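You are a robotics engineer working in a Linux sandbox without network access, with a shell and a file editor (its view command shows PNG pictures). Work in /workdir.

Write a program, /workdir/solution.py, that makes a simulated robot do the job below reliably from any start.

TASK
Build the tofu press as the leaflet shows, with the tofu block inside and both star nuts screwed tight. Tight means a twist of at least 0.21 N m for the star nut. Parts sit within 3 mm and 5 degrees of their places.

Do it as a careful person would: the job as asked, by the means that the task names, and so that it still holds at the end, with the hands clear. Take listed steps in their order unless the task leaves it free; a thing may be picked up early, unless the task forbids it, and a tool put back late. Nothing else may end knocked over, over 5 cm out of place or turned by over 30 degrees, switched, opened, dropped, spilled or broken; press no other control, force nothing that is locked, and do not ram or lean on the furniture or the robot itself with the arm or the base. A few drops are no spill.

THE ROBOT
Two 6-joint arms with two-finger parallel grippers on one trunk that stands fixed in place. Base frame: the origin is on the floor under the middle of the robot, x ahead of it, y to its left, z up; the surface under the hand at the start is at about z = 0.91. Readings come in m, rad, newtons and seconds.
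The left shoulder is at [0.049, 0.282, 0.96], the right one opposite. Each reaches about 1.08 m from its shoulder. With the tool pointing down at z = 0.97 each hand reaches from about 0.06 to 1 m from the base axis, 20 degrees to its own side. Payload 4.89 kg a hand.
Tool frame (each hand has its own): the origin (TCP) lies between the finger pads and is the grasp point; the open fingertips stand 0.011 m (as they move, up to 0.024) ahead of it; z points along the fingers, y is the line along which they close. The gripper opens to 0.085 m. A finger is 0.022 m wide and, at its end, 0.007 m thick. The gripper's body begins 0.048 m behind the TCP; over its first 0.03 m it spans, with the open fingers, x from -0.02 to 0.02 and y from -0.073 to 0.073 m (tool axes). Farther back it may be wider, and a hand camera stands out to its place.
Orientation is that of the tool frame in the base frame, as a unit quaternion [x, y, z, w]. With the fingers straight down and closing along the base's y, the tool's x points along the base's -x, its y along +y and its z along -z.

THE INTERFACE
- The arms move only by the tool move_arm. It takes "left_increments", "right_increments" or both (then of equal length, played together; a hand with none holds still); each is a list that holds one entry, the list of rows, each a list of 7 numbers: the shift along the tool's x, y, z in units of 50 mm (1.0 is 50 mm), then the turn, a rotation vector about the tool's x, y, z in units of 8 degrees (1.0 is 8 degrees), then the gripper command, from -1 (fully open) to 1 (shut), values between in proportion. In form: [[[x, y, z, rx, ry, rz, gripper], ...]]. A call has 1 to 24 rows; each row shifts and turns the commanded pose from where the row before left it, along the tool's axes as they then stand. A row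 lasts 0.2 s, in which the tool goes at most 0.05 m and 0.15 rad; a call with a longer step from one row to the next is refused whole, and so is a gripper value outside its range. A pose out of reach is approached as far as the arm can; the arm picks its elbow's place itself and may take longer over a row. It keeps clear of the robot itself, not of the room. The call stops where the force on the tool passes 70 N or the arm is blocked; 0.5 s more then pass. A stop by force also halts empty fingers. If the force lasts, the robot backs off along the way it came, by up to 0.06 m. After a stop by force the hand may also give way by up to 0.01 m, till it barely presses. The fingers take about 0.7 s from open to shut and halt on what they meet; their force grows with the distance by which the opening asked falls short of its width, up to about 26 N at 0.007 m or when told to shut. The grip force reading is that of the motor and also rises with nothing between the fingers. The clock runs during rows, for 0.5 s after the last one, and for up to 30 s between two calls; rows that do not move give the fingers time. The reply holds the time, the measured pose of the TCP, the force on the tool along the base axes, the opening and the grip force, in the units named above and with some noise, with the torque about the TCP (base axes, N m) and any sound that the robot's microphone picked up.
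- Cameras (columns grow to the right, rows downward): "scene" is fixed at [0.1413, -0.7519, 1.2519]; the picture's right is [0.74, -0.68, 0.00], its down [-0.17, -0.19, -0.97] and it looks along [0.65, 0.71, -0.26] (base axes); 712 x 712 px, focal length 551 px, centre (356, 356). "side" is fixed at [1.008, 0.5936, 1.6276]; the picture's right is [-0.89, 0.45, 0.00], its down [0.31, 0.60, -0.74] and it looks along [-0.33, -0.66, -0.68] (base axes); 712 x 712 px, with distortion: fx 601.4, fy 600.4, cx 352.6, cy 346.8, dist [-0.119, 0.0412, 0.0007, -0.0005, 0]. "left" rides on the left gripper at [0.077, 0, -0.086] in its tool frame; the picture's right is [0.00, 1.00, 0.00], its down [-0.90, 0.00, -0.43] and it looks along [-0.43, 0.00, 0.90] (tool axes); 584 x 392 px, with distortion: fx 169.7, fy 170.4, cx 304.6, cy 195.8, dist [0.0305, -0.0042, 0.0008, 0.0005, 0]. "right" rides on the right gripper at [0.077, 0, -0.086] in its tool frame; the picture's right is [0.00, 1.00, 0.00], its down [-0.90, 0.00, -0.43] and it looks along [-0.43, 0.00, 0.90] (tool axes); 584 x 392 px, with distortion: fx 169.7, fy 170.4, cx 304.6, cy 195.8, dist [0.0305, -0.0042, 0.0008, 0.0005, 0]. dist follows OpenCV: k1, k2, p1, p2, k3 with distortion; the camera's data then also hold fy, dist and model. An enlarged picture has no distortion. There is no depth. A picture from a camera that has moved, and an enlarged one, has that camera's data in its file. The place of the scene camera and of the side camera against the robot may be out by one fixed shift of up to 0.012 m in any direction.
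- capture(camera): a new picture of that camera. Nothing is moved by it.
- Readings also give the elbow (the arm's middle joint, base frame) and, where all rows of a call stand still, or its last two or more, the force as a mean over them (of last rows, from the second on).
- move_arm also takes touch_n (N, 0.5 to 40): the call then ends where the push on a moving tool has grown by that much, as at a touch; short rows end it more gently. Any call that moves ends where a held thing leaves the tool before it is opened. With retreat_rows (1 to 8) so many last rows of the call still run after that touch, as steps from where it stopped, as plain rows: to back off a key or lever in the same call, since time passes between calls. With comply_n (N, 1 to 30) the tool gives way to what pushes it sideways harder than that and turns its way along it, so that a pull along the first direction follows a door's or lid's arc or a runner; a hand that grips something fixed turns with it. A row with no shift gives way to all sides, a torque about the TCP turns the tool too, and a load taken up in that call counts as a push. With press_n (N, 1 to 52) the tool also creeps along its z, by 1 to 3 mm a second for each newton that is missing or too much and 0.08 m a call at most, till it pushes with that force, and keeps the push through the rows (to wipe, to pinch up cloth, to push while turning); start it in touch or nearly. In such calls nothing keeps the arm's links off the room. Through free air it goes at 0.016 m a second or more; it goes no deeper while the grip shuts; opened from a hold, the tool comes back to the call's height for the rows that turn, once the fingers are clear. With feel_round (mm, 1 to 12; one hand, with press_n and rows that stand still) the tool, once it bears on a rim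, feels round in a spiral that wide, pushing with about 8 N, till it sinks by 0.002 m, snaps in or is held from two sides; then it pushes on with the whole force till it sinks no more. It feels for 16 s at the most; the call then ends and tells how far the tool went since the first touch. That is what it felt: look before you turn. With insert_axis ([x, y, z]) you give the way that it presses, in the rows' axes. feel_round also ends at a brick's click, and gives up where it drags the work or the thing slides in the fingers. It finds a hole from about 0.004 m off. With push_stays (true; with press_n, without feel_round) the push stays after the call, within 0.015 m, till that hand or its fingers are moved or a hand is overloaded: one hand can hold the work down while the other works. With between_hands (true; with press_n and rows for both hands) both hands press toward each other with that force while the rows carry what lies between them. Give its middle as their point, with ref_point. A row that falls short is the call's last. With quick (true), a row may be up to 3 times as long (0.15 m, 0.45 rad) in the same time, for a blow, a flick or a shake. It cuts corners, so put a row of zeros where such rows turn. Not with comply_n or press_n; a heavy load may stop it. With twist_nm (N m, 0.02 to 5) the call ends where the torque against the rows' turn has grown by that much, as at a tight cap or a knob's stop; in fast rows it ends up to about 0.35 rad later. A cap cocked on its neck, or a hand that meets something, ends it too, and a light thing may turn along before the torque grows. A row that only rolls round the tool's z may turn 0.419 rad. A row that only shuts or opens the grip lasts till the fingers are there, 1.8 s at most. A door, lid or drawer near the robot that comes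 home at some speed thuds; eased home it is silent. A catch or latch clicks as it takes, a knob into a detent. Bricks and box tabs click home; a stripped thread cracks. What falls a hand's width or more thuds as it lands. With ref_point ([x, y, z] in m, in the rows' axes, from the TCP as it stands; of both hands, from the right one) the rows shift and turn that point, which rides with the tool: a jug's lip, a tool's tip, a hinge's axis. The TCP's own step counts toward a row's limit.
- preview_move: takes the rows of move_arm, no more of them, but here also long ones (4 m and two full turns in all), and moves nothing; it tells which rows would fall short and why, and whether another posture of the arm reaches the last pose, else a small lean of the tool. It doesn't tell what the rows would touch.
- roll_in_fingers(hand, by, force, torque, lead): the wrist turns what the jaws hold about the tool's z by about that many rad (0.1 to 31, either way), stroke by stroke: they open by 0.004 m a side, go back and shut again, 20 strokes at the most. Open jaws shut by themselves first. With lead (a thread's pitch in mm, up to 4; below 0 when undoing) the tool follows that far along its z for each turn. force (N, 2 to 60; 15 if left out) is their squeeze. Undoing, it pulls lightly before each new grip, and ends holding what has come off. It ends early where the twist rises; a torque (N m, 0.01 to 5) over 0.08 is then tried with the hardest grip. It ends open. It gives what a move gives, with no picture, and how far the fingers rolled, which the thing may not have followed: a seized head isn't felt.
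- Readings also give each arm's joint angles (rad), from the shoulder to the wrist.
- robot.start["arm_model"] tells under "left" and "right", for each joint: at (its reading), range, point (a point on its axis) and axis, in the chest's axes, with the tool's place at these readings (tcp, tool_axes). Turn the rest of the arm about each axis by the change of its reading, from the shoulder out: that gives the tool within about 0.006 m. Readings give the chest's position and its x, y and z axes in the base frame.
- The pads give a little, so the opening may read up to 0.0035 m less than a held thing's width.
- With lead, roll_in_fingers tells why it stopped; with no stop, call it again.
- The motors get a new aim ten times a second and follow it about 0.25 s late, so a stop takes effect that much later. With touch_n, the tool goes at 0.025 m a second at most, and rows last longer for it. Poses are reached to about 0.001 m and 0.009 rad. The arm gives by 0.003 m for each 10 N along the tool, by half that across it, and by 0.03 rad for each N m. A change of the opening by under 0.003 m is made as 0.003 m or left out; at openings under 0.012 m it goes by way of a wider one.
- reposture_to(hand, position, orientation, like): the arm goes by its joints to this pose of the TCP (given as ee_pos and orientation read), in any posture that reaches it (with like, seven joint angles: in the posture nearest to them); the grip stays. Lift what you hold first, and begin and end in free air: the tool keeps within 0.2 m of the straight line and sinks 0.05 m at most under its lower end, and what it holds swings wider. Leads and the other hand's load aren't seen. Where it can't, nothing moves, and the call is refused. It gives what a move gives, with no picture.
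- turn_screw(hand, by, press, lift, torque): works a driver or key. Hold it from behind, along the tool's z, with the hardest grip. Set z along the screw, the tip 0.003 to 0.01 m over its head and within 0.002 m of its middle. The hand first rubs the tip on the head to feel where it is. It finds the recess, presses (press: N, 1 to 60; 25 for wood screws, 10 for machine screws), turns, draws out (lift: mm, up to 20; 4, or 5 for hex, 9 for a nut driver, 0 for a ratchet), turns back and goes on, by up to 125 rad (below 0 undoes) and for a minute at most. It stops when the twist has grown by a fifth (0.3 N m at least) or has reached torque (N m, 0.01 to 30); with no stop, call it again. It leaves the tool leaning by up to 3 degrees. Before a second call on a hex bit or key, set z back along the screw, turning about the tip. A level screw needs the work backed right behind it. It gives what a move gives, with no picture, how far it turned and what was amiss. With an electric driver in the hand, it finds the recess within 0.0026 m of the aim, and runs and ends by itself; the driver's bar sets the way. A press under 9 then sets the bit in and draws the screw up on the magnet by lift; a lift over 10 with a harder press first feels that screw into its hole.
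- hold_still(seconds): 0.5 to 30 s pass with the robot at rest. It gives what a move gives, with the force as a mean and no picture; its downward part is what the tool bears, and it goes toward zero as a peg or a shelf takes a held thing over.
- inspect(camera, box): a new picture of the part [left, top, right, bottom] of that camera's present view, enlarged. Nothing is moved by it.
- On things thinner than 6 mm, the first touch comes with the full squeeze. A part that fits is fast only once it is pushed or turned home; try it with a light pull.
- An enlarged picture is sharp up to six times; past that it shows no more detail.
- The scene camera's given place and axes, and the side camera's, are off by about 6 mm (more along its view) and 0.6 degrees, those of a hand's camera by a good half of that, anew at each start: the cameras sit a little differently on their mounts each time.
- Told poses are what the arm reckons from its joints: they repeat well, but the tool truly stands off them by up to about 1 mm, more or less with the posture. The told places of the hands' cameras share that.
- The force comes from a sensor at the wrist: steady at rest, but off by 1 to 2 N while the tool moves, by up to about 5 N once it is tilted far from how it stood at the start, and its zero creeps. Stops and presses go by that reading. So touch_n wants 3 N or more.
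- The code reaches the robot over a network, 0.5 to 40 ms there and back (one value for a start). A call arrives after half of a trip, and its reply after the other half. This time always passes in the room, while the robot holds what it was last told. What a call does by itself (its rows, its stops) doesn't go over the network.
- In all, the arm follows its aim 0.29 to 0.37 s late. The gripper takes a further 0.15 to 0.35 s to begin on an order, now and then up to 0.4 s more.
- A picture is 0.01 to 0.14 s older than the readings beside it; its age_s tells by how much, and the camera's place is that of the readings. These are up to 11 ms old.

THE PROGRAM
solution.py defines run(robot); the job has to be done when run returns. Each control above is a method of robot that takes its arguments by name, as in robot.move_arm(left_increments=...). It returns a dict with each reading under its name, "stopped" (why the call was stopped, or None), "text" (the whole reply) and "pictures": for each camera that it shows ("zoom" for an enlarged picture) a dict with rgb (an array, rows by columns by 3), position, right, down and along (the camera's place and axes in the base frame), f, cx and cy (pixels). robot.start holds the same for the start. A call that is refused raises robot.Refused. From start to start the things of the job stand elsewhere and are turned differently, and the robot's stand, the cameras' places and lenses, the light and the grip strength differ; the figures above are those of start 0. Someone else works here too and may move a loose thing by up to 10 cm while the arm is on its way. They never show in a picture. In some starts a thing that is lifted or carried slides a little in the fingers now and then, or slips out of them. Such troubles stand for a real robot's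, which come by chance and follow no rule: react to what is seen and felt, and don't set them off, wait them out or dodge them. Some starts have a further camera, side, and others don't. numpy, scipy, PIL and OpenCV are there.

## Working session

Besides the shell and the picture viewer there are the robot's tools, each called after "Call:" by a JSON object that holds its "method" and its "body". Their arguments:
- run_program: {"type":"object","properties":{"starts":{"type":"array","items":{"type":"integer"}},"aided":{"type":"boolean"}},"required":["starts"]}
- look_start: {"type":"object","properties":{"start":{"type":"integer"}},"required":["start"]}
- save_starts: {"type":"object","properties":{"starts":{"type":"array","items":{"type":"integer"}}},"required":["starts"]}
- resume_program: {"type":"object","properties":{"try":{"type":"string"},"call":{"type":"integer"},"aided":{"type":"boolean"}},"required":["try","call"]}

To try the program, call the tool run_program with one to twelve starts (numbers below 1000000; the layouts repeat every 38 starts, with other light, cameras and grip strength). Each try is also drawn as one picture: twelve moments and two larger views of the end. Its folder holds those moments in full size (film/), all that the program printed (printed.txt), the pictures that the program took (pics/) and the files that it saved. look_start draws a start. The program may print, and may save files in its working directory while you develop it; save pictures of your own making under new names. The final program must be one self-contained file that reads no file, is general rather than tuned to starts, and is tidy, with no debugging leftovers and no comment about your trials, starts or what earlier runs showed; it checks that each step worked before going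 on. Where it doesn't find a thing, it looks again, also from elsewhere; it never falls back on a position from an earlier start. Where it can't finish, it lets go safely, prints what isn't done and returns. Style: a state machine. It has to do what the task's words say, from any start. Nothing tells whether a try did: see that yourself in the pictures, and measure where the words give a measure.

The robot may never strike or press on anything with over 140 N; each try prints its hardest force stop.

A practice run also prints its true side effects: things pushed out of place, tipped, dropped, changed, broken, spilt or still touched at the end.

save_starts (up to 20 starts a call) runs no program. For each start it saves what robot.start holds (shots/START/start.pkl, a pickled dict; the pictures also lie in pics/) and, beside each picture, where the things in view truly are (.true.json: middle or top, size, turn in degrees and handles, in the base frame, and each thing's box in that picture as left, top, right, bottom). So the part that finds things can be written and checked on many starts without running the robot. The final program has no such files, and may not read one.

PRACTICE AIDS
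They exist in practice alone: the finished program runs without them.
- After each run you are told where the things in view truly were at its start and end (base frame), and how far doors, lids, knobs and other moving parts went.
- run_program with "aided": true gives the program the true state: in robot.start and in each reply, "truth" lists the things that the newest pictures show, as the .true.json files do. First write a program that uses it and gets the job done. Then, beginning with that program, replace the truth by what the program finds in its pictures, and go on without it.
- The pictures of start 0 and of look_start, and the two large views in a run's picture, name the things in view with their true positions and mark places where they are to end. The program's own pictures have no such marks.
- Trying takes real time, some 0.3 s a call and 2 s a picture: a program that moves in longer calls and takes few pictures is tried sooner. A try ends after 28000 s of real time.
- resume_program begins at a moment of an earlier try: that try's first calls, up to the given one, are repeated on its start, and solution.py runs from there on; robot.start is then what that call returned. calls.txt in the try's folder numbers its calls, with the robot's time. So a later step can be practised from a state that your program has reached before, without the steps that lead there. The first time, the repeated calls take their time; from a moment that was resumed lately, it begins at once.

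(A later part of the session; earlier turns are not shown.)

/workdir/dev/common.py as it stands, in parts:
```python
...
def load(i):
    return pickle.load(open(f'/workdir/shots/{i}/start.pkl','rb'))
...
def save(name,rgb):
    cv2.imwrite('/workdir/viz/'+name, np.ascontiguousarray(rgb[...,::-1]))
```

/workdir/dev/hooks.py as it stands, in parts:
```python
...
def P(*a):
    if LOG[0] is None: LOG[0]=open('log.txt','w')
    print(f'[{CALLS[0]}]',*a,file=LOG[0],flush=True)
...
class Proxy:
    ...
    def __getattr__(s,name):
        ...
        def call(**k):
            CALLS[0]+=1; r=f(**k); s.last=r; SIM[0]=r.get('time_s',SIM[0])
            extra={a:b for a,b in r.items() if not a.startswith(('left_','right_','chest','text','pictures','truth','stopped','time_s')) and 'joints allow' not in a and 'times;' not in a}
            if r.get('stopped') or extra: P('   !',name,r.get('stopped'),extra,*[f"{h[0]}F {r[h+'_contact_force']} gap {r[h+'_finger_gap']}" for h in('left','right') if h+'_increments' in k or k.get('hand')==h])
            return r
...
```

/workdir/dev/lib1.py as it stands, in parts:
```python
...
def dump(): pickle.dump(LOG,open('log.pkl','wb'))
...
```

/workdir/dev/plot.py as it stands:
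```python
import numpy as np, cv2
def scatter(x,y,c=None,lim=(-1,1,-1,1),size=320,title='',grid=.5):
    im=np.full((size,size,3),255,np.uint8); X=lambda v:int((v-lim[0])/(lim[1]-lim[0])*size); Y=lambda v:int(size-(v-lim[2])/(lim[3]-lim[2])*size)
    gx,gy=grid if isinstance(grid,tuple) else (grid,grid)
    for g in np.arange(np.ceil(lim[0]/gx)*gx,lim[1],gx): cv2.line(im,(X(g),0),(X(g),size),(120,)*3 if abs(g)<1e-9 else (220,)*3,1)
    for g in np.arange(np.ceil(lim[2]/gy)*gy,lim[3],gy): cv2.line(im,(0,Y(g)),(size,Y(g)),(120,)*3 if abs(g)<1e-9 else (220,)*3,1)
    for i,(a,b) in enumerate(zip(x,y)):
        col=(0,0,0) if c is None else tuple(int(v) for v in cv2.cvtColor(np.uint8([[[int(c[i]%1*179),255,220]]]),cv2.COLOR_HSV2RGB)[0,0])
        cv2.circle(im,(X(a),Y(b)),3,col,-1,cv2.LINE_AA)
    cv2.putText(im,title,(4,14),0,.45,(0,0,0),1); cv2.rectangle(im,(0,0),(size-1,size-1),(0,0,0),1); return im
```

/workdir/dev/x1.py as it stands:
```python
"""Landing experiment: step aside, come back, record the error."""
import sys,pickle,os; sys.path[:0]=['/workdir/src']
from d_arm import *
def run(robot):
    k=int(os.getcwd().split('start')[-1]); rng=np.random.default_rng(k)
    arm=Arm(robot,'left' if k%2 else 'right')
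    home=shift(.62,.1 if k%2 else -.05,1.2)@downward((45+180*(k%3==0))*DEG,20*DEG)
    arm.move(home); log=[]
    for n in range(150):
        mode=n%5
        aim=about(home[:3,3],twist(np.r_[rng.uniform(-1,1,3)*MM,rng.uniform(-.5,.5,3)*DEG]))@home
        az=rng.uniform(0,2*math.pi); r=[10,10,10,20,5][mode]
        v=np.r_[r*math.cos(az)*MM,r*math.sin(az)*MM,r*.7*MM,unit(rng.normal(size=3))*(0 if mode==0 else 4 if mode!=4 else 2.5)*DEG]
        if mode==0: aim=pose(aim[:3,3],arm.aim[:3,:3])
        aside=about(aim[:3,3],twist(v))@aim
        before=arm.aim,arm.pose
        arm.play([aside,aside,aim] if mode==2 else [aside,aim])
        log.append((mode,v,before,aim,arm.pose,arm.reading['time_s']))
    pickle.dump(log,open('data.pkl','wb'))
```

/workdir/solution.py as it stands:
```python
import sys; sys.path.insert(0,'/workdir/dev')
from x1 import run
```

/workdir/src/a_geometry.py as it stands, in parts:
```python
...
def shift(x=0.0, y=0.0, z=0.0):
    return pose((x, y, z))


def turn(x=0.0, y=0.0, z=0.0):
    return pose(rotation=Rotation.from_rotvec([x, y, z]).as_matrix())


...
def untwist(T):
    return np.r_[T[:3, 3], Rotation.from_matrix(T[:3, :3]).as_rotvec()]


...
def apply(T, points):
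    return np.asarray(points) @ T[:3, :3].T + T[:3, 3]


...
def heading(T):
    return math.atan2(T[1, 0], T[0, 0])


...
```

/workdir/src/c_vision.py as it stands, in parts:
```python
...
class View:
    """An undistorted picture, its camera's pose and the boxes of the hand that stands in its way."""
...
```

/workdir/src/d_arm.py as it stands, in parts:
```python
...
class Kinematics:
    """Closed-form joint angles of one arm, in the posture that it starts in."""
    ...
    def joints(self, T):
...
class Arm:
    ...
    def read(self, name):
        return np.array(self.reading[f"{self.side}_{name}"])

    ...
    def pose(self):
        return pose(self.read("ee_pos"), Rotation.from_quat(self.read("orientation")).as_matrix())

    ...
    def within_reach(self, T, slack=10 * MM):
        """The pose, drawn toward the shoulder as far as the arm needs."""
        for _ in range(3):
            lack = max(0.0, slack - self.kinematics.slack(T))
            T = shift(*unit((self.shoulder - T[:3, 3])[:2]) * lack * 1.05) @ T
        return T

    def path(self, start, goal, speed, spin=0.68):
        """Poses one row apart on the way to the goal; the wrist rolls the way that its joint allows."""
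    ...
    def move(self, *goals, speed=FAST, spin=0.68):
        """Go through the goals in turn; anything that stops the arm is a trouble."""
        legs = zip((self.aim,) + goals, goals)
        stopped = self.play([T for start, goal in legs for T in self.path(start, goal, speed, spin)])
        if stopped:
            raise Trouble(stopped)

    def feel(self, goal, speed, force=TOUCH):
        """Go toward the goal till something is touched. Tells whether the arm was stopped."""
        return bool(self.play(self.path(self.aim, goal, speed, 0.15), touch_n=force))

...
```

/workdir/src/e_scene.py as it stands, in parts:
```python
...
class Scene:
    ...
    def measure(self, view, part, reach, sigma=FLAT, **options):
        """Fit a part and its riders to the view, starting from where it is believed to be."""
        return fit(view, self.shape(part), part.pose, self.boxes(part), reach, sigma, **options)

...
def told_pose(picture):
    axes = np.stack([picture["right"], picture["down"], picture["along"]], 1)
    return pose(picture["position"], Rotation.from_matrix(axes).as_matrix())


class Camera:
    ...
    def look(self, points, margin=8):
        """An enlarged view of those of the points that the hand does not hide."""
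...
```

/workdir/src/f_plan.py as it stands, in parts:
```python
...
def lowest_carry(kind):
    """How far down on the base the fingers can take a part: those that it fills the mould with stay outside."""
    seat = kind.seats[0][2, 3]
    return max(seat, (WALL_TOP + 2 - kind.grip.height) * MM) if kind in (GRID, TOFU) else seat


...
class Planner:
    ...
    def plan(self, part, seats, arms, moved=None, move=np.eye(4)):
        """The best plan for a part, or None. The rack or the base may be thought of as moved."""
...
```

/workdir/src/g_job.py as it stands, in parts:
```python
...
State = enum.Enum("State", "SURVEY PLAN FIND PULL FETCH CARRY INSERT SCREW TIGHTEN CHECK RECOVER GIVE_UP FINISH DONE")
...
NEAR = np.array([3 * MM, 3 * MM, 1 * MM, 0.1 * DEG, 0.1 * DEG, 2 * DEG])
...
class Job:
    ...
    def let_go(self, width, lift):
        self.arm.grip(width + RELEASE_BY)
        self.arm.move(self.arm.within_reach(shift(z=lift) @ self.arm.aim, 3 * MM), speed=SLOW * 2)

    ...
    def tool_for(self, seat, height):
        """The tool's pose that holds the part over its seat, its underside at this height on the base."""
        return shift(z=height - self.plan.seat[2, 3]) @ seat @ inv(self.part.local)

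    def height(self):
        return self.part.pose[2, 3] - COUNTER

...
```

View /workdir/viz/m.png

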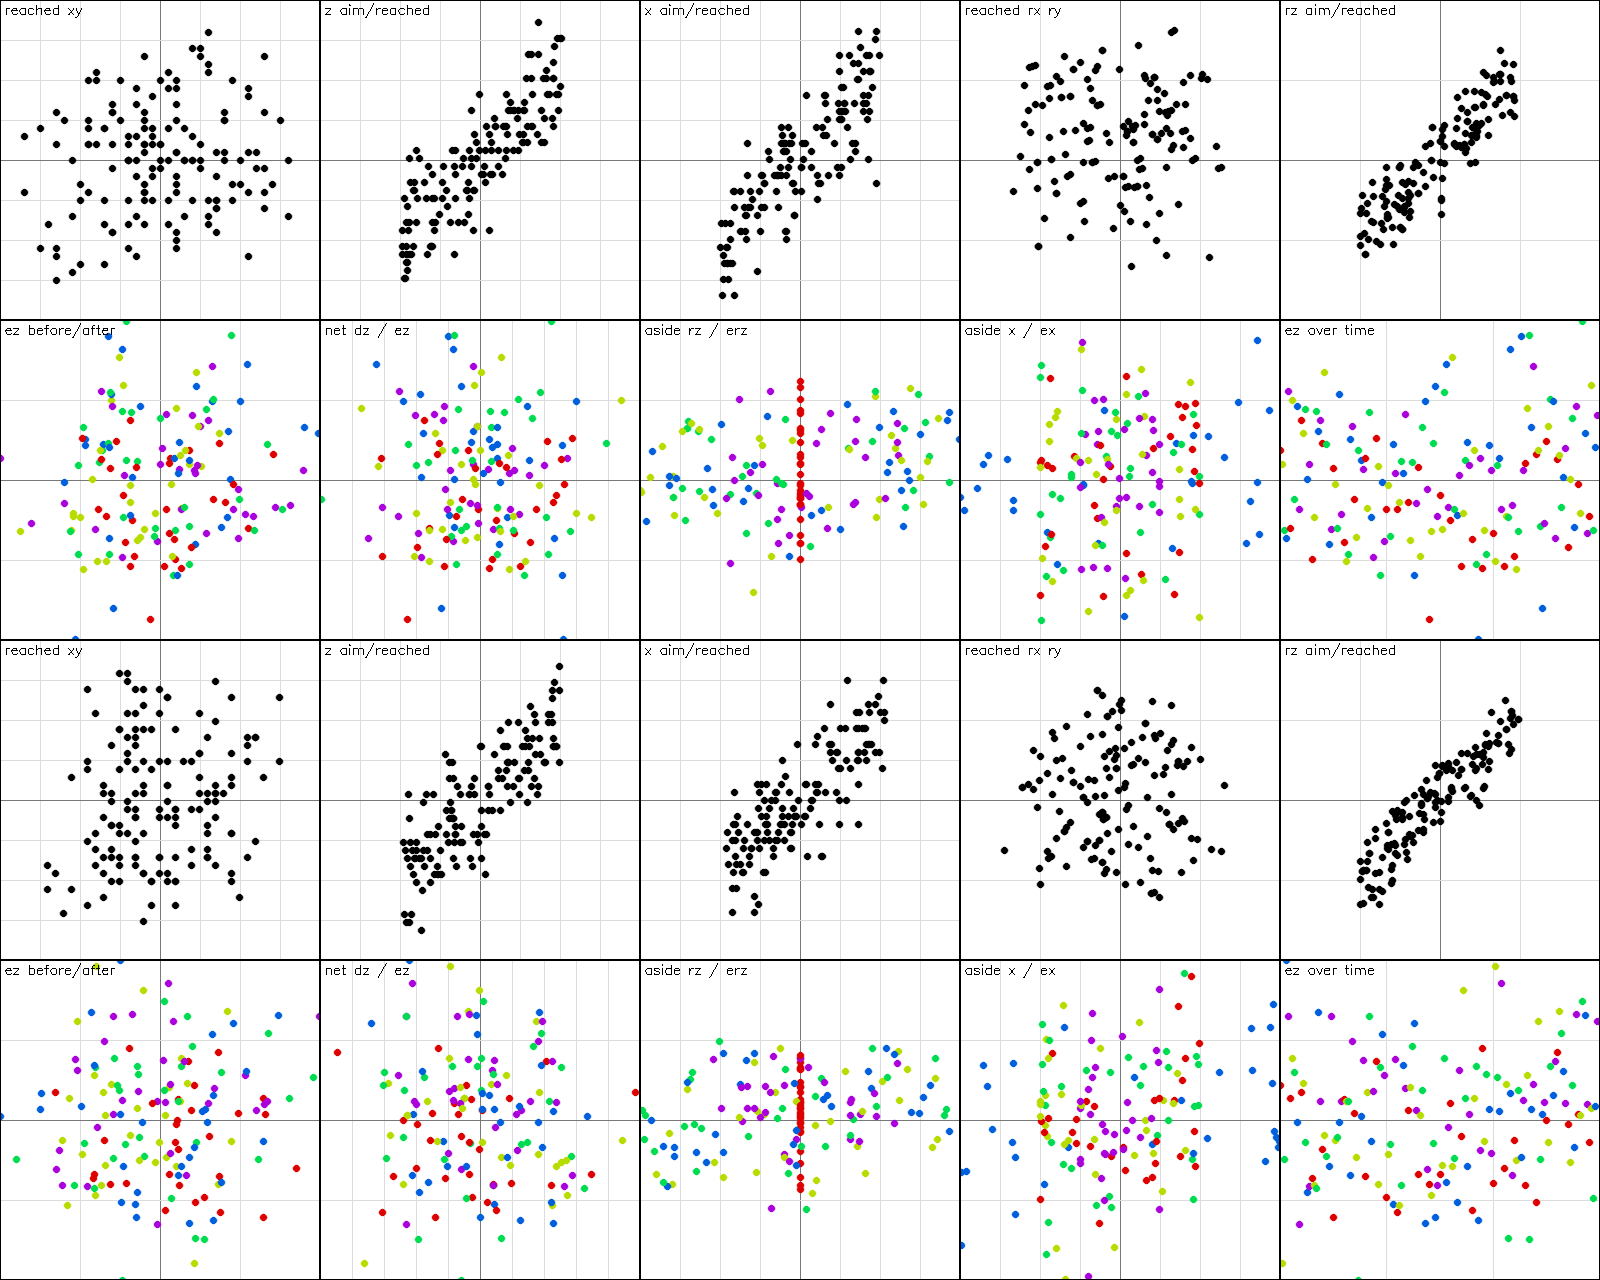

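```bash
cd /workdir; cat > dev/x1c.py <<'E'
import sys,pickle,glob; sys.path[:0]=['/workdir/src','/workdir/dev']
from d_arm import *
from plot import scatter; from common import *
np.set_printoptions(suppress=True,linewidth=220,precision=2)
st=load(14); K=Kinematics(st['arm_model']['left'],np.array(st['chest position']))
D=pickle.load(open('/workdir/runs/019_start14/data.pkl','rb'))
for k in list(range(1,32))+list(range(82,100))+list(range(136,160)):
    a,b=D[k-1],D[k]
    dr=Rotation.from_matrix(b[3][:3,:3]@a[3][:3,:3].T).as_rotvec()/DEG
    print(k,b[0],'cmd',np.r_[b[1][:3]/MM,b[1][3:]/DEG],'moved',(b[3]-a[3])[:3,3]/MM,dr,'dq',((K.joints(b[3])-K.joints(a[3]))*1000).round(1),'err',(b[3]-b[2])[:3,3]/MM)
E
python3 dev/x1c.py | sed 's/  */ /g'
```

```text
1 tiny cmd [0.15 0.35 0.14 0. 0. 0. ] moved [0. 0. 0.] [0. 0. 0.] dq [0. 0. 0. 0. 0. 0.] err [-0.15 0.05 -0.14]
2 tiny cmd [-0.32 0.22 0.11 0. 0. 0. ] moved [0. 0. 0.] [0. 0. 0.] dq [0. 0. 0. 0. 0. 0.] err [ 0.17 -0.17 -0.25]
3 tiny cmd [-0.25 0.27 0.17 0. 0. 0. ] moved [-0.9 0.5 0. ] [0. 0. 0.] dq [ 0. -3.2 5.3 2.1 0. 0. ] err [-0.48 0.07 -0.41]
4 tiny cmd [0.19 0.02 0.35 0. 0. 0. ] moved [0. 0. 0.1] [0. 0. 0.] dq [ 0. 0. -0.3 -0.3 0. 0. ] err [-0.67 0.05 -0.67]
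5 tiny cmd [-0.33 -0.07 -0.22 0. 0. 0. ] moved [0. 0. 0.] [0. 0. 0.] dq [0. 0. 0. 0. 0. 0.] err [-0.34 0.12 -0.45]
6 tiny cmd [ 0.36 0.02 -0.18 0. 0. 0. ] moved [0. 0. 0.] [0. 0. 0.] dq [0. 0. 0. 0. 0. 0.] err [-0.7 0.1 -0.28]
7 tiny cmd [-0.38 -0.12 0. 0. 0. 0. ] moved [0. 0. 0.] [0. 0. 0.] dq [0. 0. 0. 0. 0. 0.] err [-0.32 0.22 -0.28]
8 tiny cmd [-0.07 0.31 0.24 0. 0. 0. ] moved [0. 0. 0.] [0. 0. 0.] dq [0. 0. 0. 0. 0. 0.] err [-0.26 -0.09 -0.52]
9 tiny cmd [-0.33 -0.23 -0.02 0. 0. 0. ] moved [0. 0. 0.] [0. 0. 0.] dq [0. 0. 0. 0. 0. 0.] err [ 0.07 0.14 -0.5 ]
10 tiny cmd [-0.32 0.16 0.17 0. 0. 0. ] moved [-0.7 0.4 1. ] [0. 0. 0.] dq [ 0. -2.4 1.4 -1. 0. 0. ] err [-0.3 0.38 0.33]
11 tiny cmd [ 0.35 -0.18 -0.06 0. 0. 0. ] moved [ 0.1 0. -0.2] [0. 0. 0.] dq [-0.1 0.2 0.2 0.4 -0. -0.1] err [-0.55 0.56 0.19]
12 tiny cmd [0.36 0.12 0.12 0. 0. 0. ] moved [ 1. -0.7 -0.2] [0. 0. 0.] dq [ 0.1 3.8 -5.8 -2.1 0. 0.2] err [ 0.08 -0.26 -0.12]
13 tiny cmd [-0.12 -0.38 0.04 0. 0. 0. ] moved [-0.1 0. 0. ] [0. 0. 0.] dq [ 0.1 -0.2 0.4 0.1 0. 0.1] err [ 0.1 0.12 -0.16]
14 tiny cmd [ 0.03 -0.35 -0.19 0. 0. 0. ] moved [0. 0. 0.] [0. 0. 0.] dq [0. 0. 0. 0. 0. 0.] err [0.07 0.47 0.03]
15 tiny cmd [-0.03 -0.4 -0.04 0. 0. 0. ] moved [-0.3 -0.8 0.1] [0. 0. 0.] dq [ 1.1 0.9 -1.9 -1.5 0.1 1.2] err [-0.2 0.07 0.17]
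16 tiny cmd [ 0.07 0.03 -0.39 0. 0. 0. ] moved [ 0. 0. -0.1] [0. 0. 0.] dq [ 0. -0. 0.3 0.3 0. 0. ] err [-0.27 0.04 0.46]
17 tiny cmd [0.21 0.32 0.11 0. 0. 0. ] moved [ 0.3 1. -0.1] [0. 0. 0.] dq [-1.3 -1.3 2.6 1.9 -0.2 -1.5] err [-0.19 0.72 0.25]
18 tiny cmd [-0.27 0.24 -0.17 0. 0. 0. ] moved [-0.2 0. -0.8] [0.06 0.15 0.03] dq [ 0. 1.4 -1.3 -2.9 -0.3 0.7] err [-0.11 0.48 -0.38]
19 tiny cmd [ 0.21 -0.26 0.22 0. 0. 0. ] moved [ 0. 0. -0.1] [-0.06 -0.15 -0.03] dq [ 0.1 -1.9 4.5 5.5 0.3 -0.6] err [-0.33 0.74 -0.7 ]
20 tiny cmd [-0.01 -0.39 -0.1 0. 0. 0. ] moved [-0.2 -0.9 0.2] [0. 0. 0.] dq [ 1.2 1.3 -2.9 -2.1 0.1 1.3] err [-0.52 0.23 -0.41]
21 tiny cmd [ 0.02 0.11 -0.38 0. 0. 0. ] moved [ 0. 0. -0.1] [0. 0. 0.] dq [ 0. -0. 0.3 0.3 0. 0. ] err [-0.54 0.12 -0.12]
22 tiny cmd [-0.36 0.07 -0.15 0. 0. 0. ] moved [0. 0. 0.] [0. 0. 0.] dq [0. 0. 0. 0. 0. 0.] err [-0.18 0.05 0.03]
23 tiny cmd [ 0.05 0.17 -0.36 0. 0. 0. ] moved [0. 0. 0.] [0. 0. 0.] dq [0. 0. 0. 0. 0. 0.] err [-0.23 -0.11 0.39]
24 tiny cmd [ 0.08 0.38 -0.09 0. 0. 0. ] moved [0.4 0.9 0. ] [0. 0. 0.] dq [-1.3 -0.8 1.5 1.3 -0.2 -1.4] err [0.09 0.41 0.48]
25 tiny cmd [-0.29 0.27 0.09 0. 0. 0. ] moved [0. 0. 0.] [0. 0. 0.] dq [0. 0. 0. 0. 0. 0.] err [0.38 0.14 0.4 ]
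26 tiny cmd [ 0.2 -0.08 -0.34 0. 0. 0. ] moved [ 0. -0.1 -1.2] [0. 0. 0.] dq [0.1 0.1 2.9 2.9 0. 0.1] err [ 0.17 0.12 -0.47]
27 tiny cmd [-0.05 -0.2 0.34 0. 0. 0. ] moved [0.1 0.2 1.1] [0. 0. 0.] dq [-0.3 -0.1 -2.7 -2.6 -0. -0.3] err [0.32 0.52 0.29]
28 tiny cmd [ 0.04 -0.32 -0.24 0. 0. 0. ] moved [-0.4 -0.9 -0.9] [0. 0. 0.] dq [1.3 0.7 0.9 1.1 0.2 1.4] err [-0.11 -0.06 -0.38]
29 tiny cmd [ 0.27 0.21 -0.2 0. 0. 0. ] moved [0.1 0.3 0.2] [0. 0. 0.] dq [-0.4 -0.3 0.1 -0.1 -0. -0.4] err [-0.29 0.03 0.02]
30 tiny cmd [-0. 0.28 0.29 0. 0. 0. ] moved [ 0. -0.1 0. ] [0. 0. 0.] dq [ 0.1 0.2 -0.3 -0.2 0. 0.1] err [-0.29 -0.35 -0.27]
31 tiny cmd [ 0.38 0.11 -0.04 0. 0. 0. ] moved [ 0.4 0.9 -0.2] [0. 0. 0.] dq [-1.3 -0.8 2.1 1.8 -0.2 -1.4] err [-0.27 0.44 -0.43]
82 rtiny cmd [ 0. 0. 0. -0.13 0.15 -0.05] moved [ 0. -0.1 0. ] [0. 0. 0.] dq [ 0.1 0.2 -0.4 -0.2 0. 0.1] err [-0.32 0.66 -0.2 ]
83 rtiny cmd [ 0. 0. 0. -0.18 0.07 -0.04] moved [0. 0.1 0. ] [-0.39 0.35 -0.05] dq [-2.7 -0.2 -2.1 -3. -9.3 -2.8] err [-0.32 0.76 -0.2 ]
84 rtiny cmd [ 0. 0. 0. 0.14 -0.14 -0.03] moved [0. 0. 0.1] [0. 0. 0.] dq [ 0. 0. -0.3 -0.3 0. 0. ] err [-0.32 0.76 -0.1 ]
85 rtiny cmd [ 0. 0. 0. 0.05 -0.14 0.13] moved [-0.1 -0.1 0. ] [ 0.41 -0.34 -0.05] dq [ 2.8 -0.4 3.3 4. 9.3 0.9] err [-0.42 0.66 -0.1 ]
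86 rtiny cmd [ 0. 0. 0. -0.09 -0.18 0.02] moved [-0.1 0. -0.1] [-0.2 -0.47 0.05] dq [ 0.5 -5.9 13.4 15.8 1.4 1.3] err [-0.52 0.66 -0.2 ]
87 rtiny cmd [ 0. 0. 0. 0.09 -0.05 -0.17] moved [0. 0. 0.1] [0. 0. 0.] dq [ 0. 0. -0.3 -0.3 -0. 0. ] err [-0.52 0.66 -0.1 ]
88 rtiny cmd [ 0. 0. 0. 0.06 -0.17 -0.1 ] moved [ 0. 0. -0.1] [0. 0. 0.] dq [ 0. -0. 0.3 0.3 0. 0. ] err [-0.52 0.66 -0.2 ]
89 rtiny cmd [ 0. 0. 0. 0.01 -0.2 0. ] moved [0. 0. 0.] [0. 0. 0.] dq [0. 0. 0. 0. 0. 0.] err [-0.52 0.66 -0.2 ]
90 rtiny cmd [ 0. 0. 0. -0.01 0.14 -0.14] moved [0. 0. 0.] [0. 0. 0.] dq [0. 0. 0. 0. 0. 0.] err [-0.52 0.66 -0.2 ]
91 rtiny cmd [ 0. 0. 0. -0.05 0.03 -0.19] moved [0. 0.1 0.1] [-0.03 0.04 -0.52] dq [ -0.7 -3. 5.6 6.6 -2. -10.5] err [-0.52 0.76 -0.1 ]
92 rtiny cmd [ 0. 0. 0. 0.19 -0.04 -0.04] moved [ 0. -0.1 0. ] [0. 0. 0.] dq [ 0.1 0.2 -0.4 -0.2 0. 0.1] err [-0.52 0.66 -0.1 ]
93 rtiny cmd [ 0. 0. 0. 0.09 -0. -0.18] moved [-0.1 -0.1 -0.1] [ 0.47 -0.2 -0.02] dq [ 2.7 1.7 -0.9 -1.1 9. 1.3] err [-0.62 0.56 -0.2 ]
94 rtiny cmd [ 0. 0. 0. 0.11 0.15 -0.08] moved [0.1 0.1 0. ] [0. 0. 0.] dq [-0.2 0. -0. 0.1 -0. -0.2] err [-0.52 0.66 -0.2 ]
95 rtiny cmd [ 0. 0. 0. -0.05 0.09 -0.17] moved [-0.1 0. 0.1] [-0.03 0.04 -0.52] dq [ -0.5 -3. 5.7 6.6 -2. -10.4] err [-0.62 0.66 -0.1 ]
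96 rtiny cmd [ 0. 0. 0. 0.11 0.05 -0.16] moved [ 0.1 -0.1 -0.2] [0.23 0.33 0.09] dq [ 0.2 5.7 -11.7 -13.8 0.6 1.9] err [-0.52 0.56 -0.3 ]
97 rtiny cmd [ 0. 0. 0. -0.17 -0.03 -0.11] moved [0. 0.1 0.2] [0. 0. 0.] dq [-0.1 -0.2 -0.2 -0.3 -0. -0.1] err [-0.52 0.66 -0.1 ]
98 rtiny cmd [0. 0. 0. 0.16 0.02 0.12] moved [0. 0. 0.] [0. 0. 0.] dq [0. 0. 0. 0. 0. 0.] err [-0.52 0.66 -0.1 ]
99 rtiny cmd [ 0. 0. 0. 0.03 0.06 -0.19] moved [0. 0. 0.] [0. 0. 0.] dq [0. 0. 0. 0. 0. 0.] err [-0.52 0.66 -0.1 ]
136 tiny cmd [-0.07 0.31 -0.25 0. 0. 0. ] moved [0. 0. 0.1] [0. 0. 0.] dq [ 0. -0. -0.2 -0.3 0. 0. ] err [-0.03 -0.01 0.25]
137 tiny cmd [0.19 0.32 0.13 0. 0. 0. ] moved [ 0.5 1. -0.2] [0. 0. 0.] dq [-1.8 0.7 -0.3 0.4 -0. -1.8] err [ 0.28 0.67 -0.08]
138 tiny cmd [ 0.17 -0.15 -0.33 0. 0. 0. ] moved [ 0. -0.1 0.1] [0. 0. 0.] dq [ 0.2 0. -0.3 -0.3 0. 0.2] err [0.11 0.71 0.35]
139 tiny cmd [ 0.21 -0.33 -0.09 0. 0. 0. ] moved [0. 0. 0.] [0. 0. 0.] dq [0. 0. 0. 0. 0. 0.] err [-0.1 1.04 0.44]
140 tiny cmd [-0.26 0.23 0.19 0. 0. 0. ] moved [0. 0. 0.] [0. 0. 0.] dq [0. 0. 0. 0. 0. 0.] err [0.16 0.81 0.24]
141 tiny cmd [-0.25 0.31 0.04 0. 0. 0. ] moved [0. 0. 0.] [0. 0. 0.] dq [0. 0. 0. 0. 0. 0.] err [0.41 0.5 0.2 ]
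142 tiny cmd [-0.22 0.09 -0.32 0. 0. 0. ] moved [-0.7 0.3 -0.9] [0. 0. 0.] dq [-0.6 -1.6 4.2 2.6 -0. -0.6] err [-0.07 0.71 -0.38]
143 tiny cmd [ 0.32 0.16 -0.18 0. 0. 0. ] moved [ 0. -0.2 -0.1] [0. 0. 0.] dq [0.4 0.1 0.1 0.2 0. 0.4] err [-0.39 0.35 -0.3 ]
144 tiny cmd [ 0.33 -0.2 0.09 0. 0. 0. ] moved [ 0.7 -0.4 0.1] [0. 0. 0.] dq [ 0.8 1.8 -2.4 -0.6 0. 0.8] err [-0.02 0.15 -0.29]
145 tiny cmd [ 0.1 0.37 -0.12 0. 0. 0. ] moved [ 0.7 0.8 -0.2] [0. 0. 0.] dq [-1.4 1.3 -1. 0.3 -0. -1.4] err [ 0.57 0.58 -0.36]
146 tiny cmd [ 0.4 0.04 -0.04 0. 0. 0. ] moved [0. 0. 0.] [0. 0. 0.] dq [0. 0. 0. 0. 0. 0.] err [ 0.18 0.54 -0.32]
147 tiny cmd [-0.3 0.26 0.02 0. 0. 0. ] moved [0. 0. 0.] [0. 0. 0.] dq [0. 0. 0. 0. 0. 0.] err [ 0.48 0.28 -0.34]
148 tiny cmd [-0.26 -0.27 -0.13 0. 0. 0. ] moved [0. 0. 0.] [0. 0. 0.] dq [0. 0. 0. 0. 0. 0.] err [ 0.74 0.55 -0.21]
149 tiny cmd [-0.14 0.23 0.29 0. 0. 0. ] moved [-0.7 0.8 0.1] [0. 0. 0.] dq [-1.5 -2.1 2.2 0.1 -0. -1.5] err [ 0.19 1.12 -0.4 ]
150 tiny cmd [ 0.34 0.14 -0.17 0. 0. 0. ] moved [0.1 0. 0. ] [0. 0. 0.] dq [ 0. 0.2 -0.3 -0. 0. 0. ] err [-0.05 0.98 -0.24]
151 tiny cmd [0.01 0.15 0.37 0. 0. 0. ] moved [0. 0. 0.] [0. 0. 0.] dq [0. 0. 0. 0. 0. 0.] err [-0.06 0.83 -0.61]
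152 tiny cmd [ 0.38 -0.12 0.02 0. 0. 0. ] moved [ 1.1 0.2 -0.1] [0. 0. 0.] dq [-0.3 2.5 -2.7 -0.2 -0. -0.3] err [ 0.66 1.14 -0.72]
153 tiny cmd [-0.21 -0.33 -0.08 0. 0. 0. ] moved [-0.7 -1. 0.2] [0. 0. 0.] dq [ 1.8 -1.2 0.9 -0.3 0. 1.8] err [ 0.16 0.48 -0.44]
154 tiny cmd [0.04 0.4 0.01 0. 0. 0. ] moved [ 0. 0.1 -0.1] [0. 0. 0.] dq [-0.2 -0. 0.3 0.3 -0. -0.2] err [ 0.12 0.18 -0.55]
155 tiny cmd [0.24 0.32 0.01 0. 0. 0. ] moved [ 0.6 0.9 -0.1] [0. 0. 0.] dq [-1.6 1. -0.9 0.1 -0. -1.6] err [ 0.48 0.76 -0.67]
156 tiny cmd [ 0.36 0.16 -0.09 0. 0. 0. ] moved [0. 0. 0.] [0. 0. 0.] dq [0. 0. 0. 0. 0. 0.] err [ 0.12 0.6 -0.58]
157 tiny cmd [ 0.3 0.03 -0.26 0. 0. 0. ] moved [0. 0. 0.] [0. 0. 0.] dq [0. 0. 0. 0. 0. 0.] err [-0.18 0.58 -0.31]
158 tiny cmd [-0.16 0.12 0.35 0. 0. 0. ] moved [0. 0. 0.] [0. 0. 0.] dq [0. 0. 0. 0. 0. 0.] err [-0.02 0.46 -0.66]
159 tiny cmd [-0.2 -0. -0.35 0. 0. 0. ] moved [0. 0. 0.] [0. 0. 0.] dq [0. 0. 0. 0. 0. 0.] err [ 0.18 0.46 -0.32]
```

```bash
cd /workdir; cat > dev/x2.py <<'E'
"""Peck experiment."""
import sys,os; sys.path[:0]=['/workdir/src','/workdir/dev']
import hooks
from hooks import *
rng=np.random.default_rng(int(os.getcwd().split('start')[-1])); DATA=[]
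def scene_view(job,centre):
    p=job.arm.robot.start['pictures']['scene']; l=apply(inv(told_pose(p)),centre); c=l[:2]/l[2]*p['f']+[p['cx'],p['cy']]
    pic=job.arm.robot.inspect(camera='scene',box=[int(v) for v in np.r_[c-60,c+60]])['pictures']['zoom']
    return e_scene.View(pic,told_pose(pic))
class X(Job):
    def observe(s,reach):
        part,base,scene=s.part,s.base,s.scene
        view=s.view=s.camera.look(np.vstack([base.points,part.points]))
        press=scene.measure(view,base,reach,NEAR)
        base.put(shift(*press.pose[:2,3],COUNTER)@turn(z=heading(press.pose)),None)
        return base.pose@s.plan.seat
    def on_insert(s):
        arm,kind,part=s.arm,s.kind,s.part; low=lowest_carry(kind)
        if s.step>3: return State.DONE
        for k in range(24):
            off=np.zeros(2)
            if k<11: off[k%2]=rng.uniform(-2,2)*MM
            seat=s.base.pose@s.plan.seat
            arm.move(s.tool_for(seat@shift(*off),kind.entry+4*MM),speed=.06)
            seat=s.observe(3*MM); sv=scene_view(s,s.base.pose[:3,3]+UP*.06)
            rel=untwist(inv(seat)@part.pose)/U; t0=arm.pose
            depth=low+(0 if k>=11 else 1*MM if kind is LONG else 18*MM)
            stopped=arm.feel(shift(z=depth-s.height())@arm.aim,.012 if kind is LONG else .02,8)
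            after=untwist(inv(seat)@part.pose)/U; ok=s.height()<depth+2*MM
            P('PECK',s.step,k,rel,'->',after,'ok' if ok else 'STUCK','stop' if stopped else '',arm.read('contact_force'))
            DATA.append(dict(step=s.step,k=k,rel=rel,after=after,ok=ok,stopped=stopped,hand=s.view.log['n'],scene=sv.log['n'],tool=t0,local=part.local,base=s.base.pose,seat=s.plan.seat,kind=kind.name,
                             riders=[(r.kind.name,r.local) for r in s.scene.riders(s.base)],gap=arm.gap,mount=s.camera.mount,plan=s.plan.tool))
            pickle.dump(DATA,open('data.pkl','wb'))
            if ok and k>=11: break
            arm.move(shift(z=kind.entry+8*MM-s.height())@arm.aim,speed=.04)
        else: return State.DONE
        part.put(s.base.pose@s.plan.seat,s.base); s.let_go(s.plan.width,30*MM)
        s.built.append(part); s.step+=1
        arm.move(arm.within_reach(shift(z=max(0.0,TRANSIT-arm.aim[2,3]))@arm.aim))
        return State.PLAN if s.step<4 else State.DONE
def run(robot): hooks.run(robot,X)
E
echo "import sys; sys.path.insert(0,'/workdir/dev')
from x2 import run" > solution.py
```

```text
(no output)
```

Call:
{"method": "run_program", "body": {"starts": [33,28,31,9,22,25], "aided": true}}

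```text
start 33: the program ran to its end; ended at 403 s after 305 calls; force stops 0; side effects: none; picture: runs/024_start33/film.png
truly, at the start (base frame, m): press base middle [0.608, -0.014, 0.967], turned 46.0 degrees; long mould board middle [0.755, 0.133, 0.943], turned -133.0 degrees; short mould board middle [0.691, 0.194, 0.94], turned -133.0 degrees; long mould board middle [0.787, 0.103, 0.943], turned -133.0 degrees; short mould board middle [0.723, 0.164, 0.94], turned -133.0 degrees; drain grid middle [0.391, -0.247, 0.914], turned -151.0 degrees; tofu block middle [0.395, -0.04, 0.931], turned -131.0 degrees; pressing lid middle [0.462, -0.141, 0.926], turned -37.0 degrees; press bar middle [0.515, 0.108, 0.917], turned -135.0 degrees; star nut middle [0.357, -0.146, 0.921], turned 142.0 degrees; star nut middle [0.291, -0.166, 0.921], turned 150.0 degrees; trivet middle [0.566, -0.325, 0.919], turned -135.0 degrees; measuring jug middle [0.728, -0.162, 0.982], turned -105.0 degrees; tofu dish middle [0.395, -0.04, 0.915], turned -131.0 degrees; press leaflet middle [0.803, -0.423, 1.043], turned -135.0 degrees
truly, at the end (base frame, m): press base middle [0.609, -0.015, 0.967], turned 45.0 degrees; long mould board middle [0.633, -0.038, 0.952], turned -135.0 degrees; short mould board middle [0.573, -0.05, 0.955], turned 135.0 degrees; long mould board middle [0.585, 0.01, 0.952], turned -135.0 degrees; short mould board middle [0.644, 0.021, 0.955], turned 135.0 degrees; drain grid middle [0.391, -0.247, 0.914], turned -151.0 degrees; tofu block middle [0.395, -0.04, 0.931], turned -131.0 degrees; pressing lid middle [0.462, -0.141, 0.926], turned -37.0 degrees; press bar middle [0.515, 0.108, 0.917], turned -135.0 degrees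; star nut middle [0.357, -0.146, 0.921], turned 142.0 degrees; star nut middle [0.291, -0.166, 0.921], turned 150.0 degrees; measuring jug middle [0.728, -0.162, 0.982], turned -105.0 degrees; tofu dish middle [0.395, -0.04, 0.915], turned -131.0 degrees; kitchen scale tare button middle [0.777, 0.008, 0.929], slid to -0.0 (shut 0.0, open 0.002); board rack middle [0.744, 0.145, 0.917], turned -133.0 degrees; trivet middle [0.566, -0.325, 0.919], turned -135.0 degrees
truly, parts that move: kitchen scale tare button slides from 0 (shut) to 2 (open) mm: -0 at the start, -0 to -0 on the way, -0 at the end; dial turns from 0 (shut) to 355 (open) degrees: 0 at the start, 0 to 0 on the way, 0 at the end

start 28: the program ran to its end; ended at 459 s after 336 calls; force stops 0; side effects: none; picture: runs/024_start28/film.png
truly, at the start (base frame, m): press base middle [0.752, 0.156, 0.967], turned -141.0 degrees; long mould board middle [0.918, 0.348, 0.943], turned -137.0 degrees; short mould board middle [0.859, 0.413, 0.94], turned -137.0 degrees; long mould board middle [0.948, 0.316, 0.943], turned -137.0 degrees; short mould board middle [0.888, 0.381, 0.94], turned -137.0 degrees; drain grid middle [0.571, -0.117, 0.914], turned 58.0 degrees; tofu block middle [0.547, 0.081, 0.931], turned -148.0 degrees; pressing lid middle [0.639, 0.014, 0.926], turned -148.0 degrees; press bar middle [0.654, 0.233, 0.917], turned 59.0 degrees; star nut middle [0.418, -0.036, 0.921], turned -93.0 degrees; star nut middle [0.515, -0.046, 0.921], turned 108.0 degrees; tofu dish middle [0.547, 0.081, 0.915], turned -148.0 degrees; trivet middle [0.707, -0.184, 0.919], turned -135.0 degrees; board rack middle [0.903, 0.364, 0.916], turned -137.0 degrees; measuring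 jug middle [0.87, -0.021, 0.982], turned -105.0 degrees
truly, at the end (base frame, m): press base middle [0.751, 0.158, 0.967], turned -141.0 degrees; long mould board middle [0.772, 0.131, 0.952], turned -141.0 degrees; short mould board middle [0.711, 0.125, 0.955], turned 129.0 degrees; long mould board middle [0.729, 0.184, 0.952], turned -141.0 degrees; short mould board middle [0.789, 0.189, 0.955], turned 129.0 degrees; drain grid middle [0.571, -0.117, 0.914], turned 58.0 degrees; tofu block middle [0.547, 0.081, 0.931], turned -148.0 degrees; pressing lid middle [0.639, 0.014, 0.926], turned -148.0 degrees; press bar middle [0.654, 0.233, 0.917], turned 59.0 degrees; star nut middle [0.418, -0.036, 0.921], turned -93.0 degrees; star nut middle [0.515, -0.046, 0.921], turned 108.0 degrees; tofu dish middle [0.547, 0.081, 0.915], turned -148.0 degrees; measuring jug middle [0.87, -0.021, 0.982], turned -105.0 degrees; kitchen scale tare button middle [0.919, 0.149, 0.929], slid to -0.0 (shut 0.0, open 0.002); board rack middle [0.903, 0.365, 0.917], turned -137.0 degrees; kitchen scale middle [1.018, 0.127, 0.919], turned -135.0 degrees
truly, parts that move: kitchen scale tare button slides from 0 (shut) to 2 (open) mm: -0 at the start, -0 to -0 on the way, -0 at the end

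start 31: the program ran to its end; ended at 174 s after 144 calls; force stops 0; side effects: tp long1 is still touched; picture: runs/024_start31/film.png
truly, at the start (base frame, m): press base middle [0.636, -0.051, 0.967], turned -134.0 degrees; long mould board middle [0.804, 0.145, 0.943], turned -147.0 degrees; short mould board middle [0.757, 0.219, 0.94], turned -147.0 degrees; long mould board middle [0.828, 0.109, 0.943], turned -147.0 degrees; short mould board middle [0.781, 0.182, 0.94], turned -147.0 degrees; drain grid middle [0.468, -0.251, 0.914], turned -133.0 degrees; tofu block middle [0.408, -0.101, 0.931], turned -144.0 degrees; pressing lid middle [0.539, -0.192, 0.926], turned 129.0 degrees; press bar middle [0.56, 0.07, 0.917], turned -129.0 degrees; star nut middle [0.443, -0.342, 0.921], turned 60.0 degrees; star nut middle [0.369, -0.214, 0.921], turned 60.0 degrees; tofu dish middle [0.408, -0.101, 0.915], turned -144.0 degrees; trivet middle [0.601, -0.361, 0.919], turned -135.0 degrees; board rack middle [0.792, 0.164, 0.916], turned -147.0 degrees; measuring jug middle [0.764, -0.198, 0.982], turned -105.0 degrees
truly, at the end (base frame, m): press base middle [0.635, -0.051, 0.967], turned -134.0 degrees; long mould board middle [0.804, 0.145, 0.943], turned -147.0 degrees; short mould board middle [0.757, 0.219, 0.94], turned -147.0 degrees; long mould board middle [0.607, -0.031, 0.964], turned -134.0 degrees; short mould board middle [0.781, 0.182, 0.94], turned -147.0 degrees; drain grid middle [0.468, -0.251, 0.914], turned -133.0 degrees; tofu block middle [0.408, -0.101, 0.931], turned -144.0 degrees; pressing lid middle [0.539, -0.192, 0.926], turned 129.0 degrees; press bar middle [0.56, 0.07, 0.917], turned -129.0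 degrees; star nut middle [0.443, -0.342, 0.921], turned 60.0 degrees; star nut middle [0.369, -0.214, 0.921], turned 60.0 degrees; tofu dish middle [0.408, -0.101, 0.915], turned -144.0 degrees; kitchen scale tare button middle [0.812, -0.027, 0.929], slid to -0.0 (shut 0.0, open 0.002); measuring jug middle [0.764, -0.198, 0.982], turned -105.0 degrees; board rack middle [0.792, 0.164, 0.917], turned -147.0 degrees; kitchen scale middle [0.912, -0.049, 0.919], turned -135.0 degrees
truly, parts that move: kitchen scale tare button slides from 0 (shut) to 2 (open) mm: -0 at the start, -0 to -0 on the way, -0 at the end

start 9: the program ran to its end; ended at 417 s after 309 calls; force stops 0; side effects: none; picture: runs/024_start9/film.png
truly, at the start (base frame, m): press base middle [0.625, 0.039, 0.967], turned -134.0 degrees; long mould board middle [0.752, 0.227, 0.943], turned -131.0 degrees; short mould board middle [0.686, 0.285, 0.94], turned -131.0 degrees; long mould board middle [0.785, 0.198, 0.943], turned -131.0 degrees; short mould board middle [0.719, 0.256, 0.94], turned -131.0 degrees; drain grid middle [0.431, -0.22, 0.914], turned 67.0 degrees; tofu block middle [0.428, -0.034, 0.931], turned -133.0 degrees; pressing lid middle [0.519, -0.132, 0.926], turned 55.0 degrees; press bar middle [0.539, 0.11, 0.917], turned -143.0 degrees; star nut middle [0.316, -0.111, 0.921], turned -125.0 degrees; star nut middle [0.37, -0.137, 0.921], turned -41.0 degrees; tofu dish middle [0.428, -0.034, 0.915], turned -133.0 degrees; trivet middle [0.601, -0.29, 0.919], turned -135.0 degrees; measuring jug middle [0.764, -0.127, 0.982], turned -105.0 degrees; board rack middle [0.736, 0.241, 0.916], turned -131.0 degrees
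truly, at the end (base frame, m): press base middle [0.624, 0.039, 0.967], turned -135.0 degrees; long mould board middle [0.649, 0.015, 0.952], turned -135.0 degrees; short mould board middle [0.589, 0.003, 0.955], turned 135.0 degrees; long mould board middle [0.6, 0.063, 0.952], turned -135.0 degrees; short mould board middle [0.66, 0.075, 0.955], turned 135.0 degrees; drain grid middle [0.431, -0.22, 0.914], turned 67.0 degrees; tofu block middle [0.428, -0.034, 0.931], turned -133.0 degrees; pressing lid middle [0.519, -0.132, 0.926], turned 55.0 degrees; press bar middle [0.539, 0.11, 0.917], turned -143.0 degrees; star nut middle [0.316, -0.111, 0.921], turned -125.0 degrees; star nut middle [0.37, -0.137, 0.921], turned -41.0 degrees; tofu dish middle [0.428, -0.034, 0.915], turned -133.0 degrees; measuring jug middle [0.764, -0.127, 0.982], turned -105.0 degrees; kitchen scale tare button middle [0.812, 0.043, 0.929], slid to -0.0 (shut 0.0, open 0.002); board rack middle [0.737, 0.24, 0.917], turned -131.0 degrees; trivet middle [0.601, -0.29, 0.919], turned -135.0 degrees
truly, parts that move: kitchen scale tare button slides from 0 (shut) to 2 (open) mm: -0 at the start, -0 to -0 on the way, -0 at the end

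start 22: the program ran to its end; ended at 489 s after 363 calls; force stops 0; side effects: tp short0 is still touched; picture: runs/024_start22/film.png
truly, at the start (base frame, m): press base middle [0.641, 0.021, 0.967], turned -139.0 degrees; long mould board middle [0.787, 0.193, 0.943], turned -127.0 degrees; short mould board middle [0.717, 0.245, 0.94], turned -127.0 degrees; long mould board middle [0.823, 0.167, 0.943], turned -127.0 degrees; short mould board middle [0.752, 0.219, 0.94], turned -127.0 degrees; drain grid middle [0.43, -0.235, 0.914], turned -78.0 degrees; tofu block middle [0.408, -0.024, 0.931], turned -135.0 degrees; pressing lid middle [0.467, -0.119, 0.926], turned 151.0 degrees; press bar middle [0.537, 0.137, 0.917], turned -135.0 degrees; star nut middle [0.331, -0.102, 0.921], turned -58.0 degrees; star nut middle [0.374, -0.144, 0.921], turned 39.0 degrees; tofu dish middle [0.408, -0.024, 0.915], turned -135.0 degrees; board rack middle [0.77, 0.206, 0.916], turned -127.0 degrees; trivet middle [0.601, -0.29, 0.919], turned -135.0 degrees
truly, at the end (base frame, m): press base middle [0.641, 0.021, 0.967], turned -139.0 degrees; long mould board middle [0.619, 0.047, 0.952], turned -139.0 degrees; short mould board middle [0.603, -0.014, 1.007], turned 131.0 degrees; long mould board middle [0.663, -0.005, 0.952], turned -139.0 degrees; short mould board middle [0.679, 0.053, 0.955], turned 131.0 degrees; drain grid middle [0.43, -0.235, 0.914], turned -78.0 degrees; tofu block middle [0.408, -0.024, 0.931], turned -135.0 degrees; pressing lid middle [0.467, -0.119, 0.926], turned 151.0 degrees; press bar middle [0.537, 0.137, 0.917], turned -135.0 degrees; star nut middle [0.331, -0.102, 0.921], turned -58.0 degrees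; star nut middle [0.374, -0.144, 0.921], turned 39.0 degrees; measuring jug middle [0.764, -0.127, 0.982], turned -105.0 degrees; tofu dish middle [0.408, -0.024, 0.915], turned -135.0 degrees; kitchen scale tare button middle [0.812, 0.043, 0.929], slid to -0.0 (shut 0.0, open 0.002); board rack middle [0.77, 0.206, 0.917], turned -127.0 degrees; trivet middle [0.601, -0.29, 0.919], turned -135.0 degrees
truly, parts that move: kitchen scale tare button slides from 0 (shut) to 2 (open) mm: -0 at the start, -0 to -0 on the way, -0 at the end; dial turns from 0 (shut) to 355 (open) degrees: 0 at the start, 0 to 0 on the way, 0 at the end

start 25: the program ran to its end; ended at 174 s after 149 calls; force stops 0; side effects: tp long1 is still touched; picture: runs/024_start25/film.png
truly, at the start (base frame, m): press base middle [0.647, 0.053, 0.967], turned -141.0 degrees; long mould board middle [0.786, 0.23, 0.943], turned -130.0 degrees; short mould board middle [0.718, 0.287, 0.94], turned -130.0 degrees; long mould board middle [0.819, 0.202, 0.943], turned -130.0 degrees; short mould board middle [0.752, 0.259, 0.94], turned -130.0 degrees; drain grid middle [0.403, -0.172, 0.914], turned -126.0 degrees; tofu block middle [0.43, -0.006, 0.931], turned -141.0 degrees; pressing lid middle [0.504, -0.116, 0.926], turned -56.0 degrees; press bar middle [0.544, 0.133, 0.917], turned -134.0 degrees; star nut middle [0.372, -0.096, 0.921], turned -119.0 degrees; star nut middle [0.458, -0.258, 0.921], turned 146.0 degrees; tofu dish middle [0.43, -0.006, 0.915], turned -141.0 degrees; board rack middle [0.769, 0.244, 0.916], turned -130.0 degrees; trivet middle [0.601, -0.29, 0.919], turned -135.0 degrees
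truly, at the end (base frame, m): press base middle [0.647, 0.054, 0.967], turned -141.0 degrees; long mould board middle [0.786, 0.23, 0.943], turned -130.0 degrees; short mould board middle [0.718, 0.287, 0.94], turned -130.0 degrees; long mould board middle [0.627, 0.082, 0.958], turned -141.0 degrees; short mould board middle [0.752, 0.259, 0.94], turned -130.0 degrees; drain grid middle [0.403, -0.172, 0.914], turned -126.0 degrees; tofu block middle [0.43, -0.006, 0.931], turned -141.0 degrees; pressing lid middle [0.504, -0.116, 0.926], turned -56.0 degrees; press bar middle [0.544, 0.133, 0.917], turned -134.0 degrees; star nut middle [0.372, -0.096, 0.921], turned -119.0 degrees; star nut middle [0.458, -0.258, 0.921], turned 146.0 degrees; kitchen scale tare button middle [0.812, 0.043, 0.929], slid to -0.0 (shut 0.0, open 0.002); tofu dish middle [0.43, -0.006, 0.915], turned -141.0 degrees; board rack middle [0.769, 0.244, 0.917], turned -130.0 degrees; measuring jug middle [0.764, -0.127, 0.982], turned -105.0 degrees; kitchen scale middle [0.912, 0.021, 0.919], turned -135.0 degrees
truly, parts that move: kitchen scale tare button slides from 0 (shut) to 2 (open) mm: -0 at the start, -0 to -0 on the way, -0 at the end; dial turns from 0 (shut) to 355 (open) degrees: 0 at the start, 0 to 0 on the way, 0 at the end
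```

```bash
cd /workdir; for d in runs/024*; do echo $d; grep -E "PRINT|end real" $d/log.txt; done; cat > dev/x2a.py <<'E'
import sys,pickle,glob; sys.path[:0]=['/workdir/src','/workdir/dev']
from d_arm import *
from plot import scatter; from common import save
rows=[]
for step in range(4):
    row=[]
    for f in sorted(glob.glob(f'/workdir/runs/{sys.argv[1]}*/data.pkl')):
        D=[d for d in pickle.load(open(f,'rb')) if d['step']==step]
        row.append(scatter([d['rel'][0] for d in D],[d['rel'][1] for d in D],[(.33 if not d['stopped'] else .6) if d['ok'] else 0 for d in D],(-3,3,-3,3),290,f'{f.split("/")[-2]} step {step}',1))
    rows.append(np.hstack(row))
save('m.png',np.vstack(rows))
E
python3 dev/x2a.py 024
```

```text
runs/024_start22
[363] end real 826 cpu 29
runs/024_start25
[149] end real 319 cpu 17
runs/024_start28
[336] end real 738 cpu 27
runs/024_start31
[144] end real 314 cpu 15
runs/024_start33
[305] end real 679 cpu 26
runs/024_start9
[309] end real 691 cpu 26
```

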